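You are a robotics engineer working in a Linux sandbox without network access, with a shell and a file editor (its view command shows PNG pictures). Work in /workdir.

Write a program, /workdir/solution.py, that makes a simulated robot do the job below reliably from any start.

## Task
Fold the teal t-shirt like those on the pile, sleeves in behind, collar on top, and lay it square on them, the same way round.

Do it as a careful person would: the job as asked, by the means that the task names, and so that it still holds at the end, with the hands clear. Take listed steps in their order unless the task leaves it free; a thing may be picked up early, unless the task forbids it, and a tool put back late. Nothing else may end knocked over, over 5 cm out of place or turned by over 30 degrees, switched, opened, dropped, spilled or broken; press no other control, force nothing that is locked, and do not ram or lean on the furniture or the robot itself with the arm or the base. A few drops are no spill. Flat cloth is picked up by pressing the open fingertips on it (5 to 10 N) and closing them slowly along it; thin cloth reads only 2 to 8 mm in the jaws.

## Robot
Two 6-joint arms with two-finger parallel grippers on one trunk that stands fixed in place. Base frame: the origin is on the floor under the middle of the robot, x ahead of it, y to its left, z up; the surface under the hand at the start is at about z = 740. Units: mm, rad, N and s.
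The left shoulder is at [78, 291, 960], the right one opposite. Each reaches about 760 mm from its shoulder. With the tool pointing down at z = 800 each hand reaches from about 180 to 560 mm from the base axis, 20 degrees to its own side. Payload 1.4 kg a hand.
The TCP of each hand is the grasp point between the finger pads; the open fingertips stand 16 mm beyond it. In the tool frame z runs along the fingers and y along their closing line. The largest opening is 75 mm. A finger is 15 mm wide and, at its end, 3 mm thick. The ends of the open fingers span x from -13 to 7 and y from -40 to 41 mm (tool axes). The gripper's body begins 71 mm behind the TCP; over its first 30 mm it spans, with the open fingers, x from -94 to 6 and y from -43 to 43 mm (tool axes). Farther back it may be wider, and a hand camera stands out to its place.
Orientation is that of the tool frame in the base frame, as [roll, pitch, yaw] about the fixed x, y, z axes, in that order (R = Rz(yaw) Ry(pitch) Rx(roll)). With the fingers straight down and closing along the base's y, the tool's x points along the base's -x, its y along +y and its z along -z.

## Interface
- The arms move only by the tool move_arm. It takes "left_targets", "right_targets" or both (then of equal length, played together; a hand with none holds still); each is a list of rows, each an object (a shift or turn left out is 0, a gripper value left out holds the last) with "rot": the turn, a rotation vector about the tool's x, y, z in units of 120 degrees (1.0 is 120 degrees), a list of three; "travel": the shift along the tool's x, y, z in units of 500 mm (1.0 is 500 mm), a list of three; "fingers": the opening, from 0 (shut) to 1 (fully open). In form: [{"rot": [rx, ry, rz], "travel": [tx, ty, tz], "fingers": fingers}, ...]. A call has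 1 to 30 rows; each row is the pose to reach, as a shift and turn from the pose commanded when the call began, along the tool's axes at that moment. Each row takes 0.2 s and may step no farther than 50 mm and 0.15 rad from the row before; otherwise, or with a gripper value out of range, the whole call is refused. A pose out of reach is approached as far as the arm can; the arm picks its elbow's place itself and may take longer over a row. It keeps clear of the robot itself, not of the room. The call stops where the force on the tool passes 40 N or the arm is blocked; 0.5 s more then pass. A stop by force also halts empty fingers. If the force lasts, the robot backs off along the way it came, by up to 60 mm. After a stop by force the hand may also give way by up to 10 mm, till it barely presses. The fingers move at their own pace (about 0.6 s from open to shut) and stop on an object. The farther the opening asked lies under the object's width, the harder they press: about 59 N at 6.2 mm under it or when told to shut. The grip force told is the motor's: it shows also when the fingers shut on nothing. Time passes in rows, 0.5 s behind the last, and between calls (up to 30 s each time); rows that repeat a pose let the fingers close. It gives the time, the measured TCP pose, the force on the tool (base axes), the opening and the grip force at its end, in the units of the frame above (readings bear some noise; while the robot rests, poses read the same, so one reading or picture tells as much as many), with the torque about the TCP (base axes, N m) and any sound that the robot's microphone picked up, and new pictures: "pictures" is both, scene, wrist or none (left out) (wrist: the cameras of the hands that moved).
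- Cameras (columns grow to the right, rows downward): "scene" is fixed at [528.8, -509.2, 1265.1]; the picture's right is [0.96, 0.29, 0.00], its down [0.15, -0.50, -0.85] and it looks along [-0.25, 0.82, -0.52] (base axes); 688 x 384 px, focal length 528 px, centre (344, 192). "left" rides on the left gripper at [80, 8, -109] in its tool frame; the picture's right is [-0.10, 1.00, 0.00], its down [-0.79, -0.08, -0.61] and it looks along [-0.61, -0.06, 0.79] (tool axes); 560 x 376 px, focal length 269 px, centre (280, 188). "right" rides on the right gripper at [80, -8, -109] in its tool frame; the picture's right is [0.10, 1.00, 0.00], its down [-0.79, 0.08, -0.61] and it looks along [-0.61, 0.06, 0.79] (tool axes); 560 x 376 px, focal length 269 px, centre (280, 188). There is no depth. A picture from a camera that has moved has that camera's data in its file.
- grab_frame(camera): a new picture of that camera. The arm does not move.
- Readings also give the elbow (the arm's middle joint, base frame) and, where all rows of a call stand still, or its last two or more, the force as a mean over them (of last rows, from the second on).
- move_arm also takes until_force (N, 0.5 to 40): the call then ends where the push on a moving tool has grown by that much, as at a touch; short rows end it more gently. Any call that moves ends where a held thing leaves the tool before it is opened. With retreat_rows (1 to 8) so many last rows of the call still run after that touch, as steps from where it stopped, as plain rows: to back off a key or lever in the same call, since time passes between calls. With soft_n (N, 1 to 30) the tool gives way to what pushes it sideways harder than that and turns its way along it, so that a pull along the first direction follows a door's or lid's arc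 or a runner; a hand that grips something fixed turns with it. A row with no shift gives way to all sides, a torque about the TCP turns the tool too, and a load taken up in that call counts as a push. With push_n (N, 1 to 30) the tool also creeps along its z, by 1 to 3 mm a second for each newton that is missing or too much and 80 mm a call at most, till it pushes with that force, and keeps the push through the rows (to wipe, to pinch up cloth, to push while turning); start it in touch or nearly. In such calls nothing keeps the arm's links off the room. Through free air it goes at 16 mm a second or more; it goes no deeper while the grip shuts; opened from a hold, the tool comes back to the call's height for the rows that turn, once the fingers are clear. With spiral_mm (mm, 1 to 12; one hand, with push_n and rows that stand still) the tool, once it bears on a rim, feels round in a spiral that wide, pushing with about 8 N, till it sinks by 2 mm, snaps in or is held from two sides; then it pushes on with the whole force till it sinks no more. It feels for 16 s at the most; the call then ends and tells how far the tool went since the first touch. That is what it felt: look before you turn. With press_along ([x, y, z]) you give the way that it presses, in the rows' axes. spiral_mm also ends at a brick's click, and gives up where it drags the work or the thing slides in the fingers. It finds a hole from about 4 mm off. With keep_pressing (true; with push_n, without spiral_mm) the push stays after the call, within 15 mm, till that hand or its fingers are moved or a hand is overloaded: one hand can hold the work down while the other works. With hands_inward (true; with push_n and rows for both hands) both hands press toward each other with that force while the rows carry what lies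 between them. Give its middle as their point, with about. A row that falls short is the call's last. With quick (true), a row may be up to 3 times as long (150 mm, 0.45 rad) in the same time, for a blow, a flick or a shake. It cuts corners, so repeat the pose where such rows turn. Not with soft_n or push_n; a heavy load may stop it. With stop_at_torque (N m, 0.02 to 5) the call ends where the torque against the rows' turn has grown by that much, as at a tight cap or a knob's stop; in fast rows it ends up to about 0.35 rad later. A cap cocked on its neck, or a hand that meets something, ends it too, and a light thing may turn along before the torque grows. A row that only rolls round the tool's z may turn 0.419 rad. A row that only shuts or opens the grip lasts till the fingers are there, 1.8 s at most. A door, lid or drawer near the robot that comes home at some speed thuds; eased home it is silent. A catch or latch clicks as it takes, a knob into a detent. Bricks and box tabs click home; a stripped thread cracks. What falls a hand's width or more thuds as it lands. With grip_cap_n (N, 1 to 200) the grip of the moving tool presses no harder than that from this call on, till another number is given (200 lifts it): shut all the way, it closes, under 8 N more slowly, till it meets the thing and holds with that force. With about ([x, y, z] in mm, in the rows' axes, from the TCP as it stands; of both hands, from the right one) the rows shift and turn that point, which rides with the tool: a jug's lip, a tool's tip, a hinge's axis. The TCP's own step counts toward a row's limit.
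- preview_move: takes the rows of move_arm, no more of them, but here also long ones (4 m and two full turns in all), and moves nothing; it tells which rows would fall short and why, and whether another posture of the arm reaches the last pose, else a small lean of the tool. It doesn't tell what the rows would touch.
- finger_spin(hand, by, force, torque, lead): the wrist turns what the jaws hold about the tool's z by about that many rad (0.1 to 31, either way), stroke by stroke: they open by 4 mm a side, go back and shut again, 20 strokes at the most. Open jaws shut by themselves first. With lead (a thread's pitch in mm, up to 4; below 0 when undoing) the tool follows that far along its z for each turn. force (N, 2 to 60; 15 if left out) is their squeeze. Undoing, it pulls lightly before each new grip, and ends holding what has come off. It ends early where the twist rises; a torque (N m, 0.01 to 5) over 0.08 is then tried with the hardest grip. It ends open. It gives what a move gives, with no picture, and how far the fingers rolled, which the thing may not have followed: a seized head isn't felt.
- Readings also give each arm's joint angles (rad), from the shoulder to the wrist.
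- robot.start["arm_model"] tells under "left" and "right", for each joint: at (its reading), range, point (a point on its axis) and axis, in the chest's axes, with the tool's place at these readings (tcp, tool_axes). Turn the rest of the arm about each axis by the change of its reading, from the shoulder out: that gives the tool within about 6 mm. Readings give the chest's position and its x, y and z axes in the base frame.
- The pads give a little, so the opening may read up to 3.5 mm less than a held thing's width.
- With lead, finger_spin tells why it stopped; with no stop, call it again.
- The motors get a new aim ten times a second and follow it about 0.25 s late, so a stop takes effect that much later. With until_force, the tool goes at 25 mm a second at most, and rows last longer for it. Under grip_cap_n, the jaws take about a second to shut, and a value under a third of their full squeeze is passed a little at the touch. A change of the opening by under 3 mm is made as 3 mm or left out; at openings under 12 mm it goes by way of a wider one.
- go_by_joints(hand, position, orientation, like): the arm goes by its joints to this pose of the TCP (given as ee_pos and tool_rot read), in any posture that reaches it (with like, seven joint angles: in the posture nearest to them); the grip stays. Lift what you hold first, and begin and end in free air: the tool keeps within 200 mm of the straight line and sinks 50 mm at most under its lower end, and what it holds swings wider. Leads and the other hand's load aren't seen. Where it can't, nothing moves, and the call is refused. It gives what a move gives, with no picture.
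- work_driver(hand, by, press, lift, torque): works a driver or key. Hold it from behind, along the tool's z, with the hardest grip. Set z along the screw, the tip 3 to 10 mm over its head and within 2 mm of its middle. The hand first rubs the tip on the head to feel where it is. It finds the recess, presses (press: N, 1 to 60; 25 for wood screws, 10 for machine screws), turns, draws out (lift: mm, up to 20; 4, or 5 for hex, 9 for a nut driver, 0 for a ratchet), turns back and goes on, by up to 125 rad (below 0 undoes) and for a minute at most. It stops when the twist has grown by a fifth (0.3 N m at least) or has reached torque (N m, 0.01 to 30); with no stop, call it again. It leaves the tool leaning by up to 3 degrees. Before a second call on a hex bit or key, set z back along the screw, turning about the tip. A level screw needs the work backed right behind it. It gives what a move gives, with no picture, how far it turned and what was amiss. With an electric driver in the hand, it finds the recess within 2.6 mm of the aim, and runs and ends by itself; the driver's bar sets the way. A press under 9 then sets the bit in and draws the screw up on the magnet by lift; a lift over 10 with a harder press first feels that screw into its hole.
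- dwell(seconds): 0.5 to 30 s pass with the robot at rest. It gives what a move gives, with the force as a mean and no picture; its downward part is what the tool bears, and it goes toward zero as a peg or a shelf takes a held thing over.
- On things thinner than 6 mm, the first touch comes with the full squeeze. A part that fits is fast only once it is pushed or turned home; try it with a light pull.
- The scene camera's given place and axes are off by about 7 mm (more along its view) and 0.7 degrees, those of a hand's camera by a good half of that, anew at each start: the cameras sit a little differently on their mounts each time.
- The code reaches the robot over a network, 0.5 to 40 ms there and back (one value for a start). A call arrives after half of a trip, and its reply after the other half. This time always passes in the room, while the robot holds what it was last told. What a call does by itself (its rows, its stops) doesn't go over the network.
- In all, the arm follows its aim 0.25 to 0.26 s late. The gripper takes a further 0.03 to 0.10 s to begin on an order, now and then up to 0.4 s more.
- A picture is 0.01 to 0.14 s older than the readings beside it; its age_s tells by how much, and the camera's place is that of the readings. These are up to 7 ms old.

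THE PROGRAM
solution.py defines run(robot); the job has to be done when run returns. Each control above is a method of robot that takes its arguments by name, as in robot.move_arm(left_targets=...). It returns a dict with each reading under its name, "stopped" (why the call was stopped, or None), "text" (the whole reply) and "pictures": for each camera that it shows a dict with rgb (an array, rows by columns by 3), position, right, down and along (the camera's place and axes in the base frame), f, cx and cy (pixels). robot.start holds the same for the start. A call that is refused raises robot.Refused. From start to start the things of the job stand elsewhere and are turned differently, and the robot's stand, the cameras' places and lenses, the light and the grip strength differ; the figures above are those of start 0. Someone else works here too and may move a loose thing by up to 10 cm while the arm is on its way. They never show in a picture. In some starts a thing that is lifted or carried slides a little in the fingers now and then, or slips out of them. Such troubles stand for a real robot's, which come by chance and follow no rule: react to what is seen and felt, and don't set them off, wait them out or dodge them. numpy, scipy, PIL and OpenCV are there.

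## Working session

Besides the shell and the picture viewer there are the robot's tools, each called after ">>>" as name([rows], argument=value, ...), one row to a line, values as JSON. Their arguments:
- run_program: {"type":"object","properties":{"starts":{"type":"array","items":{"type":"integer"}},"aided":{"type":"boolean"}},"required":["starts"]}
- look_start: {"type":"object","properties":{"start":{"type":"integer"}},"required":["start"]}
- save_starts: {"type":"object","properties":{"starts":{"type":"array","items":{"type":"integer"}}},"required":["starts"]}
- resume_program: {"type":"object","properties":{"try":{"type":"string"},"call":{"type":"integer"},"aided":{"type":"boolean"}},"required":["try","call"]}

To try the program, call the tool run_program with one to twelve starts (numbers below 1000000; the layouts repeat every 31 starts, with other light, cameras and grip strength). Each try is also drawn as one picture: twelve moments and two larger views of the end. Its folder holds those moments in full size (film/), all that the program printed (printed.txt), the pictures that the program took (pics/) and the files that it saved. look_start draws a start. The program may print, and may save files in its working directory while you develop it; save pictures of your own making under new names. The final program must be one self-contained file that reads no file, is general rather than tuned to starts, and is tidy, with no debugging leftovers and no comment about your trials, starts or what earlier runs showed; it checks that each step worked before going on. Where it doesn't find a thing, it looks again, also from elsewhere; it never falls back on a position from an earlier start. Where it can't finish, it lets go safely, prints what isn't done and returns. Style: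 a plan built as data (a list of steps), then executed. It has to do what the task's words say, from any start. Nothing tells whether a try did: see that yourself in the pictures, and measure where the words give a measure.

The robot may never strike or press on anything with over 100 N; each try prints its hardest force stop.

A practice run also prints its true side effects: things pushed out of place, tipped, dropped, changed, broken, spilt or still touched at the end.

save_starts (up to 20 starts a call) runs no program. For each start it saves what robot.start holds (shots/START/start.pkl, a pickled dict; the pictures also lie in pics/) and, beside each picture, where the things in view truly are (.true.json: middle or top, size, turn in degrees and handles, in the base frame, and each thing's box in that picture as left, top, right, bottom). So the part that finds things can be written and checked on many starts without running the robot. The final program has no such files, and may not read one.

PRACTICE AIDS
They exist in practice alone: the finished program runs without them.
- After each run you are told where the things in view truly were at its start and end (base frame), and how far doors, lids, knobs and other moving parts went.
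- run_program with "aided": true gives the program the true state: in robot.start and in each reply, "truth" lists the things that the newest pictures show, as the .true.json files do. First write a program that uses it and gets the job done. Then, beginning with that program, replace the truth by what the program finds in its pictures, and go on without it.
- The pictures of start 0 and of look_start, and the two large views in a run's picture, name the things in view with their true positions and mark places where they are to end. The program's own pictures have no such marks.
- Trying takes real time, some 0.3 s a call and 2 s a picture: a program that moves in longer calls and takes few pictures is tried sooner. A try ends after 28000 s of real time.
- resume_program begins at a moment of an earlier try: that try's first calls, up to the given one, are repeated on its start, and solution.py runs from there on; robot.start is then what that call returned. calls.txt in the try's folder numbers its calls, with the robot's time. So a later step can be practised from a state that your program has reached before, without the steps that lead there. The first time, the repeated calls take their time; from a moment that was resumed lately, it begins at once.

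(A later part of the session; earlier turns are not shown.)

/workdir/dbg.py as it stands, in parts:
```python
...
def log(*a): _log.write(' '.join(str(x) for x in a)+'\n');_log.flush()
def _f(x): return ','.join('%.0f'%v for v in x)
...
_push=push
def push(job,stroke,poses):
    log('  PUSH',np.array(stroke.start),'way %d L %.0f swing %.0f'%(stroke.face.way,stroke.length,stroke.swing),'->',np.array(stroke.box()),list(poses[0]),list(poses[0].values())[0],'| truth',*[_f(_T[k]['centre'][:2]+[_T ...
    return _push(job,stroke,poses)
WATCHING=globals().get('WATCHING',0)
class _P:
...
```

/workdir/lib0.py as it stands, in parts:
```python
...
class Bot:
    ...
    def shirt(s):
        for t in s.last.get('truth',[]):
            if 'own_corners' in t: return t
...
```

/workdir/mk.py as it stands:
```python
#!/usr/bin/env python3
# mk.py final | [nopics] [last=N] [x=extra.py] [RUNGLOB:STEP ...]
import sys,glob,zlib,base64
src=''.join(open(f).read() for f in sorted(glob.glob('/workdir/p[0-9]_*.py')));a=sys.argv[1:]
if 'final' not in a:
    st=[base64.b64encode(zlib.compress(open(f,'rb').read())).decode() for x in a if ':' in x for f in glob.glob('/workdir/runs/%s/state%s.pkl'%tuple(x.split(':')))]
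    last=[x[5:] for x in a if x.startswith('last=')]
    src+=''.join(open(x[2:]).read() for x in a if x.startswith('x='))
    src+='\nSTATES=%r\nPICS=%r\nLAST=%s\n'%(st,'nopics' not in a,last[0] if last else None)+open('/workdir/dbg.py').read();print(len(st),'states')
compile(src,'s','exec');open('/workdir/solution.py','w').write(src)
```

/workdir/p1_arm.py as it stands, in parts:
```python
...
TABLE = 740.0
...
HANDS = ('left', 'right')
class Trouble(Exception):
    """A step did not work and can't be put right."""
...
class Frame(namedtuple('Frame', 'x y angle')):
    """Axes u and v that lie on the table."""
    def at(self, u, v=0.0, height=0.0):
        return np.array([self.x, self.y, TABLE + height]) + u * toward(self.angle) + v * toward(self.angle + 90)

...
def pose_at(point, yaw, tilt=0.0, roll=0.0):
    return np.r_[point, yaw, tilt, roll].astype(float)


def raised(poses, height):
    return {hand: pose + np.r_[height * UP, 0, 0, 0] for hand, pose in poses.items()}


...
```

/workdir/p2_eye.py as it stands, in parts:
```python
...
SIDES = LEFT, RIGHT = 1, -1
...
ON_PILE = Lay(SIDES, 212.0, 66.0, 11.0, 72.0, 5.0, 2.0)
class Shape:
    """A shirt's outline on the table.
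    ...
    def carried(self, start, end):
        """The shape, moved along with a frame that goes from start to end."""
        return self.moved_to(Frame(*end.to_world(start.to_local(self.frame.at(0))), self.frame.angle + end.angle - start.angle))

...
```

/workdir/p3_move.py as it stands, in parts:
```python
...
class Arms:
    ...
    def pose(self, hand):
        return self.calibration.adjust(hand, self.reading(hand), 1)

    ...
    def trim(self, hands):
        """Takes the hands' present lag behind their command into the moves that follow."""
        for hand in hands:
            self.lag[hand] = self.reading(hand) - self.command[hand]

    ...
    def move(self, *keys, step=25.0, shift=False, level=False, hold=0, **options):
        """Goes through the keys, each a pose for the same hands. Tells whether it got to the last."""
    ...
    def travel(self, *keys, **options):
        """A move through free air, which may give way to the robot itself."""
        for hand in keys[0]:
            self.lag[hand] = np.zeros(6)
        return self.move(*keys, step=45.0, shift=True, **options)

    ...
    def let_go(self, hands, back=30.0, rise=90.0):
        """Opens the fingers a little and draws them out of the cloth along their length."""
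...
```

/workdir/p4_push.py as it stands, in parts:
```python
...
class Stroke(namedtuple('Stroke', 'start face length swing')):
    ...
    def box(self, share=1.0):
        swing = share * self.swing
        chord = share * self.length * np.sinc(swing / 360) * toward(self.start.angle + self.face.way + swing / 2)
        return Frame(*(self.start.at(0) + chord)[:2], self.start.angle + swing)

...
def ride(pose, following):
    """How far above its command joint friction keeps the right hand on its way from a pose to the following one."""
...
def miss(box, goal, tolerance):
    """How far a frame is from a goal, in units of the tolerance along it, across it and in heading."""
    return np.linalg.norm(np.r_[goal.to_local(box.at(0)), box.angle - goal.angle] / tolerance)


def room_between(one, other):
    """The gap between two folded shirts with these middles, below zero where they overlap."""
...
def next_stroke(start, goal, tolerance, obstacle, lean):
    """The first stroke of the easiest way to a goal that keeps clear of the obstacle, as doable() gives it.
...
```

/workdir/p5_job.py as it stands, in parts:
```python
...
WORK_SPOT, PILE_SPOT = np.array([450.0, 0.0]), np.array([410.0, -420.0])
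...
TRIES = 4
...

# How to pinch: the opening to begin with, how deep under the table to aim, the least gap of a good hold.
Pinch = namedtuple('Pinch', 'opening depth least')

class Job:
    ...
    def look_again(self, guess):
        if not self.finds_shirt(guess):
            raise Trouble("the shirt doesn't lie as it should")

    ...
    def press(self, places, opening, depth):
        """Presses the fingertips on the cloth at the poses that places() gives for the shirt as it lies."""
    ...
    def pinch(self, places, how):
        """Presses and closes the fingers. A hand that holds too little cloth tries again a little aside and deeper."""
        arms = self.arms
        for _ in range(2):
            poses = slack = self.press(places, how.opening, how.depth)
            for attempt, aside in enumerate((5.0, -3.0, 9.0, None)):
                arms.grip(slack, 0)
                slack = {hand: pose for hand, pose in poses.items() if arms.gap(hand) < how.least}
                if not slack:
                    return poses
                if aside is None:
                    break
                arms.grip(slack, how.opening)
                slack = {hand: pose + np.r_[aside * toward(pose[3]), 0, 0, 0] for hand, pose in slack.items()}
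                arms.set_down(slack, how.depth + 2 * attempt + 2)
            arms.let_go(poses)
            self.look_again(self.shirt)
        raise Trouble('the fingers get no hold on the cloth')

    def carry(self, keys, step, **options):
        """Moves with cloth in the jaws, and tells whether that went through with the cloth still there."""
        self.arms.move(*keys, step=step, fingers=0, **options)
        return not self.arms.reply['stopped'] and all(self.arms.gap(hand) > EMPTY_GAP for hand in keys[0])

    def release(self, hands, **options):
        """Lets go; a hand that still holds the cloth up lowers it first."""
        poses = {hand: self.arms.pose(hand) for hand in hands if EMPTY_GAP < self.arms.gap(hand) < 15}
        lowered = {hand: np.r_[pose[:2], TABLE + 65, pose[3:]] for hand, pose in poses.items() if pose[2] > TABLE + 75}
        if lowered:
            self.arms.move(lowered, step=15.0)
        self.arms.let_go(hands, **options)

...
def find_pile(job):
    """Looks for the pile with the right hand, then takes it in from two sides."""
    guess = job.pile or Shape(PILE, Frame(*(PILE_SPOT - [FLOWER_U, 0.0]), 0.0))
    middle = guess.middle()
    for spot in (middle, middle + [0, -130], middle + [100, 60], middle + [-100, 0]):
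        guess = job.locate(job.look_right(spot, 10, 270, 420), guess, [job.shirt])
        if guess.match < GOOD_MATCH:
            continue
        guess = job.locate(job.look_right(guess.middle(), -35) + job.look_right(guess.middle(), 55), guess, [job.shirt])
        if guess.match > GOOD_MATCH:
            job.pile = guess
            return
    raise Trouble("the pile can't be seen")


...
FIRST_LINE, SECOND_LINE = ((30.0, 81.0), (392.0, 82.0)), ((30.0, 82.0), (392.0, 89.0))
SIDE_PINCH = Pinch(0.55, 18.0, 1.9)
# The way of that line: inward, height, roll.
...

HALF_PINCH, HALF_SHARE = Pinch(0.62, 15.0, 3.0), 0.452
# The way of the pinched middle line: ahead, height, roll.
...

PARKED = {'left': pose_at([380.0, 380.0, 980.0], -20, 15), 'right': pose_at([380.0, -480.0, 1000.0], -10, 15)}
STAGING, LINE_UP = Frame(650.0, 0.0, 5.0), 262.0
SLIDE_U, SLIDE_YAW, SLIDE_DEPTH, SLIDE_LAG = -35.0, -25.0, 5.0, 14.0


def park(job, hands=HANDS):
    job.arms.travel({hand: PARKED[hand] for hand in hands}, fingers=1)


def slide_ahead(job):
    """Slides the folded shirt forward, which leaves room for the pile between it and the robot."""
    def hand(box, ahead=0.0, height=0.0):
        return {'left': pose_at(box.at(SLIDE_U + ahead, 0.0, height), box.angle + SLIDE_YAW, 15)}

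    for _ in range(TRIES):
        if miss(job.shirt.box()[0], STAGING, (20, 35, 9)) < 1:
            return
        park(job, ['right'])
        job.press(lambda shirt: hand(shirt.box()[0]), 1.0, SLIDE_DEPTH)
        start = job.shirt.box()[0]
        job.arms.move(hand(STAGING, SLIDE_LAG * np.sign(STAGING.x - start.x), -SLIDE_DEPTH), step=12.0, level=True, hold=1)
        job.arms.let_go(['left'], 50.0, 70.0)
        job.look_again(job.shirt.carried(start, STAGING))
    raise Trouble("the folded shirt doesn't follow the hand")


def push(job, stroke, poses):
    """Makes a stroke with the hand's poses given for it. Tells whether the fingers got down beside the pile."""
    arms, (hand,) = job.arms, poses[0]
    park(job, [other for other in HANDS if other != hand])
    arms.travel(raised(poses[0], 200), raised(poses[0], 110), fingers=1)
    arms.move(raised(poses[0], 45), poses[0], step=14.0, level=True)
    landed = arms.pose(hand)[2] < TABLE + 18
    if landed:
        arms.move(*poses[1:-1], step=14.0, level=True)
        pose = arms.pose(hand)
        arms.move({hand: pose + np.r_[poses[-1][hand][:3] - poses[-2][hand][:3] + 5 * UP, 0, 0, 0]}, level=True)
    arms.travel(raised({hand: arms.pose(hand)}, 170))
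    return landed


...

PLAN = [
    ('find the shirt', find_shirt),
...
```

```bash
cd /workdir && python3 - <<'EOF'
s=open('p5_job.py').read()
a=s.index("PARKED = {"); b=s.index("PLAN = [")
new='''PARKED = {'left': pose_at([380.0, 380.0, 980.0], -20, 15), 'right': pose_at([380.0, -480.0, 1000.0], -10, 15)}
STAGING, LINE_UP = Frame(665.0, -50.0, 5.0), 275.0
SLIDE_U, SLIDE_YAW, SLIDE_DEPTH, SLIDE_LAG = -35.0, 25.0, 5.0, 14.0


def park(job, hands=HANDS):
    job.arms.travel({hand: PARKED[hand] for hand in hands}, fingers=1)


def slide_ahead(job):
    """Slides the folded shirt forward, which leaves room for the pile between it and the robot."""
    def hand(box, ahead=0.0, height=0.0):
        return {'right': pose_at(box.at(SLIDE_U + ahead, 0.0, height), box.angle + SLIDE_YAW, 15)}

    goal = STAGING
    while room_between(goal, job.pile.box()[0]) < 30:
        goal = goal._replace(y=goal.y + 10)
    for _ in range(TRIES):
        if miss(job.shirt.box()[0], goal, (20, 30, 9)) < 1:
            return
        park(job, ['left'])
        job.press(lambda shirt: hand(shirt.box()[0]), 1.0, SLIDE_DEPTH)
        start = job.shirt.box()[0]
        job.arms.move(hand(goal, SLIDE_LAG * np.sign(goal.x - start.x), -SLIDE_DEPTH), step=12.0, level=True, hold=1)
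        job.arms.let_go(['right'], 50.0, 70.0)
        job.look_again(job.shirt.carried(start, goal))
    raise Trouble("the folded shirt doesn't follow the hand")


SKIM = 4.5


def push(job, stroke, poses, opening):
    """Makes a stroke with the fingertips just over the table, which they feel for first. Tells where the pile should be then."""
    arms, share = job.arms, 0.0
    standing_off, *pushing, leaving = poses

    def right(pose, height):
        return raised({'right': pose}, height)

    park(job, ['left'])
    arms.travel(right(standing_off, 200), right(standing_off, 110), fingers=opening)
    for start in (standing_off, 2 * standing_off - pushing[0]):
        arms.move(right(start, 55), right(start, -15), step=14.0, level=True, hold=1)
        floor = arms.pose('right')[2] - TABLE
        if floor < 10:
            skimming = [right(pose, floor + SKIM - ride(before, pose)) for before, pose in zip(poses, pushing)]
            arms.move(right(start, floor + SKIM + 5), *skimming, step=14.0, level=True)
            reached = arms.pose('right')
            share = np.argmin([np.linalg.norm((pose - reached)[:2]) for pose in pushing]) / (len(pushing) - 1)
            arms.move(right(reached + leaving - pushing[-1], 12), level=True)
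            break
        arms.move(right(start, 55), level=True)
    arms.travel(right(arms.pose('right'), 170))
    return stroke.box(share)


def steer_pile(job, goal, tolerance):
    """Pushes the pile to a goal stroke by stroke, and looks after each where it has got to."""
    loaded = job.shirt.lay == ON_PILE
    obstacle, lean = (None, 0) if loaded else (job.shirt.box()[0], 32)
    for _ in range(2 * TRIES):
        start = job.pile.box()[0]
        stroke = miss(start, goal, tolerance) > 1 and next_stroke(start, goal, tolerance, obstacle, lean)
        if not stroke:
            break
        end = push(job, *stroke)
        if loaded:
            before = job.shirt.box()[0]
            job.look_again(job.shirt.carried(start, end))
            job.pile = job.pile.carried(before, job.shirt.box()[0])
        else:
            job.pile = job.pile.carried(start, end)
            find_pile(job)
    if miss(job.pile.box()[0], goal, tolerance) > 2:
        raise Trouble("the pile doesn't follow the hand")


def fetch_pile(job):
    """Brings the pile into line with the folded shirt, where both hands reach it."""
    job.home, box = job.home or job.pile.box()[0], job.shirt.box()[0]
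    steer_pile(job, Frame(*box.at(-LINE_UP)[:2], box.angle), (20, 12, 6))


EDGE_PINCH, EDGE_U, PILE_TOP, LIFT = Pinch(0.62, 15.0, 2.4, (8.0, 16.0, 3.0)), 8.0, 42.0, 135.0
LAND_U = 6.0


def lay_on_pile(job):
    """Lifts the folded edge by its corners and draws the shirt over the pile."""
    def hands(box, ahead=0.0, height=0.0, roll=0.0, inset=14.0):
        _, length, width = job.shirt.box()
        u = EDGE_U - length / 2 + ahead
        return {hand: pose_at(box.at(u, side * (width / 2 - inset), height), box.angle - 90 * side, 33, side * roll)
                for hand, side in zip(HANDS, SIDES)}

    job.pinch(lambda shirt: hands(shirt.box()[0], inset=17), EDGE_PINCH)
    start, pile = job.shirt.box()[0], job.pile.box()[0]
    end = Frame(*pile.at(LAND_U)[:2], pile.angle)
    job.carry([hands(start, 0, 45, 5), hands(start, -8, LIFT, 15)], 20.0)
    job.carry([hands(end, 170, LIFT + 10, 20), hands(end, 90, LIFT + 15, 22)], 20.0)
    job.arms.trim(HANDS)
    job.carry([hands(end, 35, PILE_TOP + 65, 25), hands(end, 10, PILE_TOP + 35, 27), hands(end, 0, PILE_TOP + 14, 27)], 15.0, hold=1)
    job.release(HANDS)
    park(job, ['left'])
    return Shape(ON_PILE, job.pile.frame)


def put_pile_back(job):
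    steer_pile(job, job.home, (28, 22, 15))


'''
s=s[:a]+new+s[b:]
s=s.replace('''# How to pinch: the opening to begin with, how deep under the table to aim, the least gap of a good hold.
Pinch = namedtuple('Pinch', 'opening depth least')''','''# How to pinch: the opening to begin with, how deep under the table to aim, the least gap of a good hold,
# and how far ahead of its first place a hand that has less tries again.
Pinch = namedtuple('Pinch', 'opening depth least asides')''')
s=s.replace("enumerate((5.0, -3.0, 9.0, None))","enumerate(how.asides + (None,))")
s=s.replace("SIDE_PINCH = Pinch(0.55, 18.0, 1.9)","SIDE_PINCH = Pinch(0.55, 18.0, 1.9, (5.0, -3.0, 9.0))")
s=s.replace("Pinch(0.62, 15.0, 3.0), 0.452","Pinch(0.62, 15.0, 3.0, (5.0, -3.0, 9.0)), 0.452")
s=s.replace("for spot in (middle, middle + [0, -130], middle + [100, 60], middle + [-100, 0]):","for spot in (middle, middle + [0, -130], middle + [0, 130], PILE_SPOT, PILE_SPOT + [0, -150], PILE_SPOT + [0, 220]):")
open('p5_job.py','w').write(s)
d=open('dbg.py').read()
a=d.index("def push(job,stroke,poses):"); b=d.index("WATCHING=")
d=d[:a]+'''def push(job,stroke,poses,opening):
    log('  PUSH',np.array(stroke.start),'way %d L %.0f swing %.0f'%(stroke.face.way,stroke.length,stroke.swing),'->',np.array(stroke.box()),'open',opening,poses[1],'| truth',*[_f(_T[k]['centre'][:2]+[_T[k]['yaw']+90]) for k in('top','low') if k in _T])
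    return _push(job,stroke,poses,opening)
'''+d[b:]
open('dbg.py','w').write(d)
EOF
grep -n "aside" p5_job.py; ./mk.py && G=1 OMP_NUM_THREADS=1 python3 dry.py 0 22 28 7 13 14 && grep -v locate /tmp/d/log.txt | cut -c1-200 | head -120
```

```text
12:Pinch = namedtuple('Pinch', 'opening depth least asides')
34:    def look_right(self, spot, aside, distance=220.0, height=380.0):
36:        yaw = bearing(spot[:2] - ARM_BASE['right'][:2]) + aside
74:            for aside in (-35, 55, 10):
75:                views += self.look_right(spot, aside, 220, 420)
122:        """Presses and closes the fingers. A hand that holds too little cloth tries again a little aside and deeper."""
126:            for attempt, aside in enumerate(how.asides + (None,)):
131:                if aside is None:
134:                slack = {hand: pose + np.r_[aside * toward(pose[3]), 0, 0, 0] for hand, pose in slack.items()}
0 states
START 0
STEP G slide the folded shirt ahead
   c1 t2   | l 380,380,980,-20,15,-0 lag 0,-0,0,-0,0,-0 F1,0,-0 g75.0
   c2 t3   | r 357,-0,840,25,15,-0 lag 0,0,0,0,-0,0 F-1,-0,0 g75.0
   c3 t4 [G-1]  | r 357,-0,784,25,15,-0 lag 0,0,0,0,0,0 F-1,-0,0 g75.0
   c4 t5   | r 357,-0,762,25,15,-0 lag 0,0,0,0,0,0 F-1,-0,0 g75.0
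   c5 t6   | r 357,-0,735,25,15,-0 lag 0,0,0,0,0,0 F-1,-0,0 g75.0
   c6 t12   | r 643,-52,735,30,35,-0 lag 0,0,0,0,0,0 F-1,-0,0 g75.0
   c7 t13   | r 643,-52,735,30,35,-0 lag 0,0,0,0,0,0 F-1,-0,0 g75.0
   c8 t14   | r 619,-66,776,30,35,-0 lag 0,0,0,0,0,0 F-1,-0,0 g75.0
   c9 t15   | r 619,-66,846,30,35,-0 lag 0,0,0,0,0,0 F-1,-0,0 g75.0
   c10 t17 [G-1]  | l 543,115,1007,-59,31,4 lag 0,-0,0,-0,0,0 F1,0,-0 g75.0 | r 545,-208,1009,59,28,-5 lag 0,0,0,0,0,0 F-1,-0,0 g75.0
  END G call 10 real 0
STEP H see where the pile is now
   c11 t20 [H-1]  | r 228,-410,1050,-16,16,-0 lag 0,-0,0,-0,0,-0 F-1,-0,0 g75.0
   c12 t22 [H-1]  | r 323,-352,1013,-60,11,0 lag 0,-0,0,0,-0,0 F-1,-0,0 g75.0
   c13 t25 [H-1]  | r 280,-508,1010,30,11,-1 lag 0,-0,0,-0,0,-0 F-1,-0,0 g75.0
  END H call 13 real 0
STEP I bring the pile within reach of both hands
  PUSH [ 379.5 -452.     0. ] way 90 L 150 swing -4 -> [ 385.4 -302.2   -4.5] open 1.0 [ 373.7 -550.   740.   -90.    -8.     0. ] | truth
   c14 t27   | l 380,380,980,-20,15,-0 lag 0,0,0,-0,0,0 F1,0,-0 g75.0
   c15 t31   | r 374,-580,850,-90,-8,0 lag 0,-0,0,-0,0,-0 F-1,-0,0 g75.0
   c16 t34   | r 374,-580,725,-90,-8,0 lag 0,-0,0,-0,0,0 F-1,-0,0 g75.0
   c17 t38   | r 372,-399,733,-94,-8,0 lag 0,-0,-0,-0,0,0 F-1,-0,0 g75.0
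   c18 t39   | r 370,-429,745,-94,-8,0 lag 0,-0,-0,-0,0,0 F-1,-0,0 g75.0
   c19 t40   | r 370,-429,915,-94,-8,0 lag 0,-0,-0,-0,0,0 F-1,-0,0 g75.0
   c20 t44 [I-1]  | r 235,-328,1044,9,18,-1 lag 0,0,-0,-0,-0,-0 F-1,-0,0 g75.0
   c21 t46 [I-1]  | r 292,-236,1013,-35,11,-0 lag 0,0,-0,-0,0,-0 F-1,-0,0 g75.0
   c22 t49 [I-1]  | r 319,-395,1010,55,11,-1 lag 0,0,0,-0,-0,-0 F-1,-0,0 g75.0
  PUSH [ 385.4 -302.2   -4.5] way 90 L 228 swing 9 -> [386.1 -74.    4.1] open 1.0 [ 384.9 -400.4  740.   -94.5   -8.     0. ] | truth
   c23 t50   | l 380,380,980,-20,15,-0 lag 0,0,0,-0,0,0 F1,0,-0 g75.0
   c24 t55   | r 383,-430,850,-94,-8,0 lag 0,-0,0,-0,0,-0 F-1,-0,0 g75.0
   c25 t57   | r 383,-430,725,-94,-8,0 lag 0,-0,0,0,0,0 F-1,-0,0 g75.0
   c26 t63   | r 400,-171,728,-86,-8,0 lag 0,-0,-0,-0,0,-0 F-1,-0,0 g75.0
   c27 t64   | r 403,-201,740,-86,-8,0 lag 0,-0,-0,-0,0,-0 F-1,-0,0 g75.0
   c28 t65   | r 403,-201,910,-86,-8,0 lag 0,-0,-0,-0,0,-0 F-1,-0,0 g75.0
   c29 t69 [I-1]  | r 273,-186,1055,45,15,-0 lag 0,0,0,-0,-0,0 F-1,-0,0 g75.0
   c30 t71 [I-1]  | r 272,-73,1013,-0,11,-0 lag 0,0,0,-0,-0,-0 F-1,-0,0 g75.0
   c31 t74 [I-1]  | r 384,-188,1008,90,12,-1 lag 0,-0,0,-0,-0,0 F-1,-0,0 g75.0
  END I call 31 real 2
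STEP J lay the shirt on the pile
   c32 t77   | l 547,13,840,-85,33,0 lag 0,-0,0,0,0,0 F1,0,-0 g46.5 | r 558,-133,839,95,33,-1 lag 0,-0,-0,-0,-0,0 F-1,-0,0 g46.5
   c33 t78 [J-1]  | l 548,13,784,-85,33,-0 lag 0,-0,0,0,0,0 F1,0,-0 g46.5 | r 561,-132,784,95,33,0 lag 0,-0,-0,-0,0,0 F-1,-0,0 g46.5
   c34 t80   | l 548,13,762,-85,33,-0 lag 0,-0,0,0,0,0 F1,0,-0 g46.5 | r 561,-132,762,95,33,0 lag 0,-0,-0,-0,0,0 F-1,-0,0 g46.5
   c35 t81   | l 548,13,725,-85,33,-0 lag 0,-0,0,0,0,-0 F1,0,-0 g46.5 | r 561,-132,725,95,33,0 lag 0,-0,-0,-0,0,0 F-1,-0,0 g46.5
   c36 t82 [J-1]  | l 548,13,725,-85,33,-0 lag 0,-0,0,0,0,-0 F1,0,-0 g4.0 | r 561,-132,725,95,33,0 lag 0,-0,-0,-0,0,0 F-1,-0,0 g4.0
   c37 t84 [J-1]  | l 540,15,875,-85,33,15 lag 0,-0,0,0,0,-0 F1,0,-0 g4.0 | r 553,-136,875,95,33,-15 lag 0,-0,-0,-0,0,0 F-1,-0,0 g4.0
   c38 t86 [J-1]  | l 366,1,890,-86,33,22 lag 0,-0,0,0,0,-0 F1,0,-0 g4.0 | r 377,-151,890,94,33,-22 lag 0,-0,0,-0,0,0 F-1,-0,0 g4.0
   c39 t89 [J-1]  | l 276,-6,796,-85,33,23 lag 0,-0,0,0,0,-0 F1,0,-0 g4.0 | r 287,-157,796,94,33,-26 lag 0,0,0,-0,0,0 F-1,-0,0 g4.0
   c40 t90   | l 276,-6,796,-85,33,23 lag 0,-0,0,0,0,-0 F1,0,-0 g22.5 | r 287,-157,796,94,33,-26 lag 0,0,0,-0,0,0 F-1,-0,0 g22.5
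   c41 t90   | l 265,10,819,-87,34,18 lag 0,-0,0,0,0,-0 F1,0,-0 g22.5 | r 277,-174,819,94,33,-26 lag 0,0,0,-0,0,0 F-1,-0,0 g22.5
   c42 t92   | l 265,10,909,-85,33,23 lag 0,-0,0,0,0,-0 F1,0,-0 g22.5 | r 277,-174,909,94,33,-26 lag 0,0,0,-0,0,0 F-1,-0,0 g22.5
   c43 t94   | l 380,380,980,-20,15,-0 lag 0,0,-0,0,-0,-0 F1,0,-0 g75.0
   c44 t98 [J-1]  | r 264,-76,1036,0,12,2 lag 0,-0,0,-0,-0,0 F-1,-0,0 g75.0
   c45 t101 [J-1]  | r 378,-192,1027,90,11,-5 lag 0,-0,-0,-0,0,0 F-1,-0,0 g75.0
   c46 t103 [J-1]  | r 299,-158,1042,45,11,-0 lag 0,-0,0,-0,0,0 F-1,-0,0 g75.0
  END J call 46 real 2
STEP K put the pile back in its place
  PUSH [386.1 -74.    4.1] way -90 L 378 swing -9 -> [ 384.4 -452.    -4.6] open 1.0 [384.   17.1 740.   94.1  -8.    0. ] | truth
   c47 t103   | l 380,380,980,-20,15,-0 lag 0,0,-0,0,-0,-0 F1,0,-0 g75.0
   c48 t106   | r 378,42,848,94,-2,-1 lag 0,-0,0,-0,0,0 F-1,-0,0 g75.0
   c49 t108   | r 382,47,725,94,-4,-0 lag 0,0,0,-0,0,0 F-1,-0,0 g75.0
   c51 t116   | r 396,-362,733,85,-8,-0 lag -0,0,-0,-0,0,0 F-1,-0,0 g75.0
   c52 t117   | r 399,-332,745,85,-8,-0 lag -0,0,-0,-0,0,0 F-1,-0,0 g75.0
   c53 t118   | r 399,-332,915,85,-8,-0 lag 0,-0,-0,-0,0,0 F-1,-0,0 g75.0
   c54 t123 [K-1]  | r 323,-350,1035,-60,12,2 lag 0,-0,-0,-0,-0,-0 F-1,-0,0 g75.0
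   c55 t126 [K-1]  | r 279,-508,1027,29,11,-4 lag -0,0,-0,-0,-0,0 F-1,-0,0 g75.0
   c56 t128 [K-1]  | r 268,-421,1041,-15,11,-0 lag -0,0,-0,-0,-0,0 F-1,-0,0 g75.0
  END K call 56 real 3
STEP L take the hands away
   c57 t129   | l 380,380,980,-20,15,-0 lag 0,0,-0,0,-0,-0 F1,0,-0 g75.0 | r 380,-480,1000,-10,15,0 lag -0,-0,-0,-0,-0,0 F-1,-0,0 g75.0
  END L call 57 real 3
START 22
STEP G slide the folded shirt ahead
   c58 t1   | l 380,380,980,-20,15,-0 lag 0,-0,0,-0,0,-0 F0,0,0 g75.0
   c59 t3   | r 357,-0,840,25,15,-0 lag 0,-0,0,0,0,0 F-1,0,-0 g75.0
   c60 t4 [G-1]  | r 357,-0,784,25,15,-0 lag 0,0,0,0,0,0 F-1,0,-0 g75.0
   c61 t5   | r 357,-0,762,25,15,-0 lag 0,0,0,0,0,0 F-1,0,-0 g75.0
   c62 t6   | r 357,-0,735,25,15,-0 lag 0,0,0,0,0,0 F-1,0,-0 g75.0
   c63 t12   | r 643,-52,735,30,35,-0 lag 0,0,0,0,0,0 F-1,0,-0 g75.0
   c64 t12   | r 643,-52,735,30,35,-0 lag 0,0,0,0,0,0 F-1,0,-0 g75.0
   c65 t14   | r 619,-66,776,30,35,-0 lag 0,0,0,0,0,0 F-1,0,-0 g75.0
   c66 t14   | r 619,-66,846,30,35,-0 lag 0,0,0,0,0,0 F-1,0,-0 g75.0
   c67 t17 [G-1]  | l 543,115,1007,-59,31,4 lag 0,-0,0,-0,0,0 F0,0,0 g75.0 | r 545,-208,1009,59,28,-5 lag 0,-0,-0,0,0,-0 F-1,0,-0 g75.0
  END G call 67 real 3
STEP H see where the pile is now
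   c68 t19 [H-1]  | r 338,-374,1056,1,15,-0 lag 0,-0,-0,0,0,0 F-1,0,-0 g75.0
   c69 t21 [H-1]  | r 416,-293,1013,-44,11,0 lag 0,-0,-0,0,0,0 F-1,0,-0 g75.0
   c70 t24 [H-1]  | r 414,-452,1003,45,13,-2 lag 0,-0,-0,0,0,-0 F-1,0,-0 g75.0
  END H call 70 real 3
STEP I bring the pile within reach of both hands
  PUSH [ 497.6 -372.8  -26. ] way 180 L 120 swing 14 -> [ 384.3 -334.2  -11.6] open 1.0 [ 617.3 -405.5  740.   -26.    20.     0. ] | truth
   c71 t26   | l 380,380,980,-20,15,-0 lag 0,0,0,-0,0,0 F0,0,0 g75.0
   c72 t29   | r 640,-418,849,-26,30,0 lag 0,-0,0,0,0,0 F-1,0,-0 g75.0
   c73 t32   | r 644,-419,725,-26,28,0 lag 0,-0,0,0,0,0 F-1,0,-0 g75.0
   c74 t35   | r 508,-336,735,-12,-4,0 lag 0,-0,-0,0,0,0 F-1,0,-0 g75.0
   c75 t36   | r 538,-342,747,-12,4,0 lag 0,-0,0,0,0,0 F-1,0,-0 g75.0
   c76 t37   | r 528,-341,913,-12,8,0 lag 0,-0,-0,0,0,0 F-1,0,-0 g75.0
   c77 t40 [I-1]  | r 231,-345,1044,4,18,-1 lag -0,-0,-0,0,0,0 F-1,0,-0 g75.0
   c78 t42 [I-1]  | r 298,-259,1013,-41,11,0 lag -0,-0,-0,0,0,0 F-1,0,-0 g75.0
   c79 t45 [I-1]  | r 309,-420,1010,49,11,-1 lag 0,-0,-0,0,0,-0 F-1,0,-0 g75.0
  PUSH [ 384.3 -334.2  -11.6] way 90 L 261 swing 18 -> [396.6 -74.2   6.1] open 1.0 [ 377.3 -432.8  740.  -101.6   -8.     0. ] | truth
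   c80 t46   | l 380,380,980,-20,15,-0 lag 0,0,0,-0,0,0 F0,0,0 g75.0
   c81 t51   | r 371,-462,850,-102,-8,0 lag 0,-0,-0,0,0,0 F-1,0,-0 g75.0
   c82 t53   | r 371,-462,725,-102,-8,0 lag 0,-0,-0,0,0,0 F-1,0,-0 g75.0
   c83 t59   | r 420,-170,728,-84,-8,0 lag -0,-0,-0,0,0,0 F-1,0,-0 g75.0
   c84 t60   | r 423,-200,740,-84,-8,0 lag -0,-0,-0,0,0,0 F-1,0,-0 g75.0
   c85 t61   | r 423,-200,910,-84,-8,0 lag -0,-0,-0,0,0,0 F-1,0,-0 g75.0
   c86 t65 [I-1]  | r 282,-185,1055,44,15,-0 lag -0,-0,-0,0,0,-0 F-1,0,-0 g75.0
   c87 t67 [I-1]  | r 282,-72,1013,-1,11,-0 lag -0,-0,-0,0,0,0 F-1,0,-0 g75.0
   c88 t70 [I-1]  | r 392,-189,1007,89,12,-1 lag -0,-0,-0,0,0,-0 F-1,0,-0 g75.0
  END I call 88 real 5
STEP J lay the shirt on the pile
   c89 t74   | l 547,13,840,-85,33,0 lag 0,-0,0,0,0,0 F0,0,0 g46.5 | r 558,-133,839,95,33,-1 lag -0,0,0,0,-0,-0 F-1,0,-0 g46.5
   c90 t75 [J-1]  | l 548,13,784,-85,33,-0 lag 0,-0,0,0,0,0 F0,0,0 g46.5 | r 561,-132,784,95,33,0 lag -0,0,0,0,0,-0 F-1,0,-0 g46.5
   c91 t76   | l 548,13,762,-85,33,-0 lag 0,-0,0,0,0,0 F0,0,0 g46.5 | r 561,-132,762,95,33,0 lag -0,0,0,0,0,-0 F-1,0,-0 g46.5
   c92 t77   | l 548,13,725,-85,33,-0 lag 0,-0,0,0,0,-0 F0,0,0 g46.5 | r 561,-132,725,95,33,0 lag -0,0,0,0,0,-0 F-1,0,-0 g46.5
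   c93 t78 [J-1]  | l 548,13,725,-85,33,-0 lag 0,-0,0,0,0,-0 F0,0,0 g4.0 | r 561,-132,725,95,33,0 lag -0,0,0,0,0,-0 F-1,0,-0 g4.0
   c94 t80 [J-1]  | l 540,15,875,-85,33,15 lag 0,-0,0,0,0,-0 F0,0,0 g4.0 | r 553,-136,875,95,33,-15 lag -0,0,0,0,-0,-0 F-1,0,-0 g4.0
   c95 t82 [J-1]  | l 374,-0,890,-84,33,22 lag 0,-0,0,0,0,-0 F0,0,0 g4.0 | r 390,-151,890,96,33,-22 lag -0,-0,-0,0,-0,-0 F-1,0,-0 g4.0
```

```bash
cd /workdir && ./mk.py
```

```text
0 states
```

>>> run_program(starts=[59,38,50,40,47,48,44,45,53,34,57,55], aided=true)

```text
start 59: the program ran to its end; ended at 332 s after 142 calls; force stops 0; side effects: none; picture: runs/060_start59/film.png
truly, at the start (base frame, mm): teal t-shirt middle [491.0, -72.0, 742.0], its own corners (two of the hem, then the upper outer ends) [[227.0, 35.0, 742.0], [305.0, -288.0, 742.0], [661.0, -291.0, 743.0], [544.0, 200.0, 743.0]], the middle of its top edge [688.0, -25.0, 742.0], 100% lying open
truly, at the end (base frame, mm): teal t-shirt middle [454.0, -634.0, 793.0], its own corners (two of the hem, then the upper outer ends) [[518.0, -543.0, 787.0], [557.0, -629.0, 788.0], [498.0, -569.0, 794.0], [529.0, -645.0, 791.0]], the middle of its top edge [555.0, -588.0, 783.0], 28% lying open; folded teal t-shirt middle [464.0, -632.0, 771.0], turned -72.0 degrees; folded teal t-shirt middle [464.0, -633.0, 750.0], turned -68.0 degrees

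start 38: the program ran to its end; ended at 359 s after 136 calls; force stops 2, the hardest at 40 N; side effects: none; picture: runs/060_start38/film.png
truly, at the start (base frame, mm): teal t-shirt middle [474.0, -113.0, 742.0], its own corners (two of the hem, then the upper outer ends) [[230.0, 34.0, 742.0], [256.0, -298.0, 742.0], [608.0, -356.0, 743.0], [569.0, 147.0, 743.0]], the middle of its top edge [676.0, -97.0, 742.0], 100% lying open
truly, at the end (base frame, mm): teal t-shirt middle [377.0, -558.0, 792.0], its own corners (two of the hem, then the upper outer ends) [[458.0, -512.0, 790.0], [471.0, -625.0, 780.0], [421.0, -498.0, 798.0], [455.0, -573.0, 788.0]], the middle of its top edge [494.0, -543.0, 783.0], 30% lying open; folded teal t-shirt middle [394.0, -543.0, 771.0], turned -73.0 degrees; folded teal t-shirt middle [405.0, -538.0, 750.0], turned -76.0 degrees

start 50: the program ran to its end; ended at 311 s after 130 calls; force stops 0; side effects: none; picture: runs/060_start50/film.png
truly, at the start (base frame, mm): teal t-shirt middle [521.0, -55.0, 742.0], its own corners (two of the hem, then the upper outer ends) [[300.0, 125.0, 742.0], [280.0, -207.0, 742.0], [620.0, -314.0, 743.0], [651.0, 189.0, 743.0]], the middle of its top edge [724.0, -68.0, 742.0], 100% lying open; folded teal t-shirt middle [480.0, -586.0, 771.0], turned -102.0 degrees; folded teal t-shirt middle [490.0, -588.0, 750.0], turned -104.0 degrees
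truly, at the end (base frame, mm): teal t-shirt middle [441.0, -598.0, 791.0], its own corners (two of the hem, then the upper outer ends) [[552.0, -584.0, 787.0], [506.0, -678.0, 791.0], [506.0, -571.0, 795.0], [491.0, -652.0, 788.0]], the middle of its top edge [543.0, -651.0, 783.0], 29% lying open; folded teal t-shirt middle [472.0, -586.0, 771.0], turned -100.0 degrees; folded teal t-shirt middle [480.0, -595.0, 750.0], turned -102.0 degrees

start 40: the program ran to its end; ended at 285 s after 115 calls; force stops 0; side effects: none; picture: runs/060_start40/film.png
truly, at the start (base frame, mm): teal t-shirt middle [451.0, -116.0, 742.0], its own corners (two of the hem, then the upper outer ends) [[220.0, 52.0, 742.0], [219.0, -281.0, 742.0], [564.0, -369.0, 743.0], [567.0, 136.0, 743.0]], the middle of its top edge [654.0, -117.0, 742.0], 100% lying open
truly, at the end (base frame, mm): teal t-shirt middle [508.0, -510.0, 793.0], its own corners (two of the hem, then the upper outer ends) [[537.0, -393.0, 787.0], [602.0, -474.0, 790.0], [520.0, -431.0, 793.0], [578.0, -512.0, 791.0]], the middle of its top edge [606.0, -447.0, 783.0], 30% lying open; folded teal t-shirt middle [518.0, -505.0, 771.0], turned -54.0 degrees; folded teal t-shirt middle [522.0, -498.0, 750.0], turned -54.0 degrees

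start 47: the program ran to its end; ended at 250 s after 104 calls; force stops 0; side effects: none; picture: runs/060_start47/film.png
truly, at the start (base frame, mm): teal t-shirt middle [559.0, -33.0, 742.0], its own corners (two of the hem, then the upper outer ends) [[278.0, 16.0, 742.0], [423.0, -284.0, 742.0], [772.0, -211.0, 743.0], [552.0, 244.0, 743.0]], the middle of its top edge [741.0, 55.0, 742.0], 100% lying open; folded teal t-shirt middle [392.0, -545.0, 771.0], turned -96.0 degrees; folded teal t-shirt middle [402.0, -548.0, 750.0], turned -98.0 degrees
truly, at the end (base frame, mm): teal t-shirt middle [383.0, -543.0, 793.0], its own corners (two of the hem, then the upper outer ends) [[490.0, -512.0, 787.0], [461.0, -598.0, 792.0], [447.0, -504.0, 795.0], [448.0, -597.0, 792.0]], the middle of its top edge [492.0, -576.0, 783.0], 29% lying open; folded teal t-shirt middle [405.0, -545.0, 771.0], turned -98.0 degrees; folded teal t-shirt middle [414.0, -555.0, 750.0], turned -99.0 degrees

start 48: the program ran to its end; ended at 213 s after 90 calls; force stops 0; side effects: none; picture: runs/060_start48/film.png
truly, at the start (base frame, mm): teal t-shirt middle [417.0, -103.0, 742.0], its own corners (two of the hem, then the upper outer ends) [[185.0, 63.0, 742.0], [186.0, -270.0, 742.0], [532.0, -355.0, 743.0], [531.0, 150.0, 743.0]], the middle of its top edge [620.0, -103.0, 742.0], 100% lying open; folded teal t-shirt middle [329.0, -536.0, 771.0], turned -116.0 degrees; folded teal t-shirt middle [338.0, -532.0, 750.0], turned -119.0 degrees
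truly, at the end (base frame, mm): teal t-shirt middle [321.0, -522.0, 792.0], its own corners (two of the hem, then the upper outer ends) [[421.0, -541.0, 789.0], [365.0, -630.0, 786.0], [396.0, -501.0, 796.0], [345.0, -590.0, 788.0]], the middle of its top edge [423.0, -573.0, 783.0], 30% lying open; folded teal t-shirt middle [323.0, -534.0, 771.0], turned -123.0 degrees; folded teal t-shirt middle [331.0, -533.0, 750.0], turned -121.0 degrees

start 44: the program ran to its end; ended at 363 s after 148 calls; force stops 1, the hardest at 40 N; side effects: none; picture: runs/060_start44/film.png
truly, at the start (base frame, mm): teal t-shirt middle [501.0, 47.0, 742.0], its own corners (two of the hem, then the upper outer ends) [[226.0, 125.0, 742.0], [339.0, -188.0, 742.0], [694.0, -151.0, 743.0], [523.0, 324.0, 743.0]], the middle of its top edge [692.0, 116.0, 742.0], 100% lying open; folded teal t-shirt middle [325.0, -325.0, 771.0], turned -80.0 degrees; folded teal t-shirt middle [336.0, -313.0, 750.0], turned -83.0 degrees
truly, at the end (base frame, mm): teal t-shirt middle [314.0, -330.0, 792.0], its own corners (two of the hem, then the upper outer ends) [[389.0, -266.0, 788.0], [411.0, -358.0, 788.0], [355.0, -278.0, 791.0], [383.0, -355.0, 795.0]], the middle of its top edge [432.0, -308.0, 783.0], 31% lying open; folded teal t-shirt middle [326.0, -338.0, 771.0], turned -83.0 degrees; folded teal t-shirt middle [335.0, -323.0, 750.0], turned -80.0 degrees

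start 45: the program ran to its end; ended at 248 s after 105 calls; force stops 0; side effects: none; picture: runs/060_start45/film.png
truly, at the start (base frame, mm): teal t-shirt middle [464.0, 105.0, 742.0], its own corners (two of the hem, then the upper outer ends) [[239.0, 279.0, 742.0], [227.0, -54.0, 742.0], [570.0, -151.0, 743.0], [588.0, 353.0, 743.0]], the middle of its top edge [667.0, 98.0, 742.0], 100% lying open; folded teal t-shirt middle [373.0, -301.0, 771.0], turned -83.0 degrees; folded teal t-shirt middle [385.0, -292.0, 750.0], turned -86.0 degrees
truly, at the end (base frame, mm): teal t-shirt middle [360.0, -300.0, 793.0], its own corners (two of the hem, then the upper outer ends) [[448.0, -236.0, 789.0], [463.0, -348.0, 789.0], [408.0, -249.0, 790.0], [415.0, -342.0, 795.0]], the middle of its top edge [475.0, -292.0, 783.0], 30% lying open; folded teal t-shirt middle [376.0, -304.0, 771.0], turned -88.0 degrees; folded teal t-shirt middle [388.0, -299.0, 750.0], turned -88.0 degrees

start 53: the program ran to its end; ended at 337 s after 139 calls; force stops 0; side effects: none; picture: runs/060_start53/film.png
truly, at the start (base frame, mm): teal t-shirt middle [494.0, 66.0, 742.0], its own corners (two of the hem, then the upper outer ends) [[263.0, 233.0, 742.0], [262.0, -100.0, 742.0], [608.0, -186.0, 743.0], [609.0, 318.0, 743.0]], the middle of its top edge [697.0, 66.0, 742.0], 100% lying open
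truly, at the end (base frame, mm): teal t-shirt middle [471.0, -356.0, 792.0], its own corners (two of the hem, then the upper outer ends) [[575.0, -355.0, 788.0], [524.0, -431.0, 788.0], [544.0, -344.0, 791.0], [497.0, -425.0, 796.0]], the middle of its top edge [585.0, -398.0, 783.0], 30% lying open; folded teal t-shirt middle [478.0, -376.0, 771.0], turned -118.0 degrees; folded teal t-shirt middle [496.0, -369.0, 750.0], turned -115.0 degrees

start 34: the program ran to its end; ended at 254 s after 109 calls; force stops 0; side effects: none; picture: runs/060_start34/film.png
truly, at the start (base frame, mm): teal t-shirt middle [463.0, 68.0, 742.0], its own corners (two of the hem, then the upper outer ends) [[201.0, 179.0, 742.0], [273.0, -146.0, 742.0], [630.0, -154.0, 743.0], [520.0, 339.0, 743.0]], the middle of its top edge [661.0, 112.0, 742.0], 100% lying open; folded teal t-shirt middle [461.0, -309.0, 771.0], turned -69.0 degrees; folded teal t-shirt middle [469.0, -301.0, 750.0], turned -72.0 degrees
truly, at the end (base frame, mm): teal t-shirt middle [448.0, -316.0, 792.0], its own corners (two of the hem, then the upper outer ends) [[518.0, -246.0, 789.0], [559.0, -353.0, 788.0], [489.0, -263.0, 790.0], [505.0, -322.0, 793.0]], the middle of its top edge [558.0, -277.0, 783.0], 31% lying open; folded teal t-shirt middle [461.0, -313.0, 771.0], turned -71.0 degrees; folded teal t-shirt middle [469.0, -308.0, 750.0], turned -71.0 degrees
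Stopped, as the shirt doesn't lie as it should. Not done: put the pile back in its place; take the hands away.

start 57: the program ran to its end; ended at 324 s after 134 calls; force stops 0; side effects: none; picture: runs/060_start57/film.png
truly, at the start (base frame, mm): teal t-shirt middle [516.0, 80.0, 742.0], its own corners (two of the hem, then the upper outer ends) [[244.0, 168.0, 742.0], [346.0, -149.0, 742.0], [702.0, -125.0, 743.0], [548.0, 355.0, 743.0]], the middle of its top edge [709.0, 142.0, 742.0], 100% lying open; folded teal t-shirt middle [497.0, -368.0, 771.0], turned -109.0 degrees; folded teal t-shirt middle [506.0, -365.0, 750.0], turned -112.0 degrees
truly, at the end (base frame, mm): teal t-shirt middle [475.0, -375.0, 792.0], its own corners (two of the hem, then the upper outer ends) [[567.0, -386.0, 789.0], [531.0, -472.0, 789.0], [545.0, -367.0, 791.0], [516.0, -435.0, 793.0]], the middle of its top edge [587.0, -409.0, 783.0], 31% lying open; folded teal t-shirt middle [490.0, -378.0, 771.0], turned -109.0 degrees; folded teal t-shirt middle [502.0, -382.0, 750.0], turned -110.0 degrees

start 55: the program ran to its end; ended at 221 s after 93 calls; force stops 0; side effects: none; picture: runs/060_start55/film.png
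truly, at the start (base frame, mm): teal t-shirt middle [416.0, -79.0, 742.0], its own corners (two of the hem, then the upper outer ends) [[191.0, 95.0, 742.0], [179.0, -237.0, 742.0], [522.0, -335.0, 743.0], [540.0, 169.0, 743.0]], the middle of its top edge [619.0, -86.0, 742.0], 100% lying open; folded teal t-shirt middle [439.0, -493.0, 771.0], turned -86.0 degrees; folded teal t-shirt middle [450.0, -487.0, 750.0], turned -89.0 degrees
truly, at the end (base frame, mm): teal t-shirt middle [435.0, -490.0, 793.0], its own corners (two of the hem, then the upper outer ends) [[531.0, -468.0, 789.0], [527.0, -546.0, 788.0], [483.0, -432.0, 795.0], [486.0, -545.0, 791.0]], the middle of its top edge [550.0, -488.0, 783.0], 29% lying open; folded teal t-shirt middle [447.0, -496.0, 771.0], turned -91.0 degrees; folded teal t-shirt middle [455.0, -498.0, 750.0], turned -92.0 degrees
```

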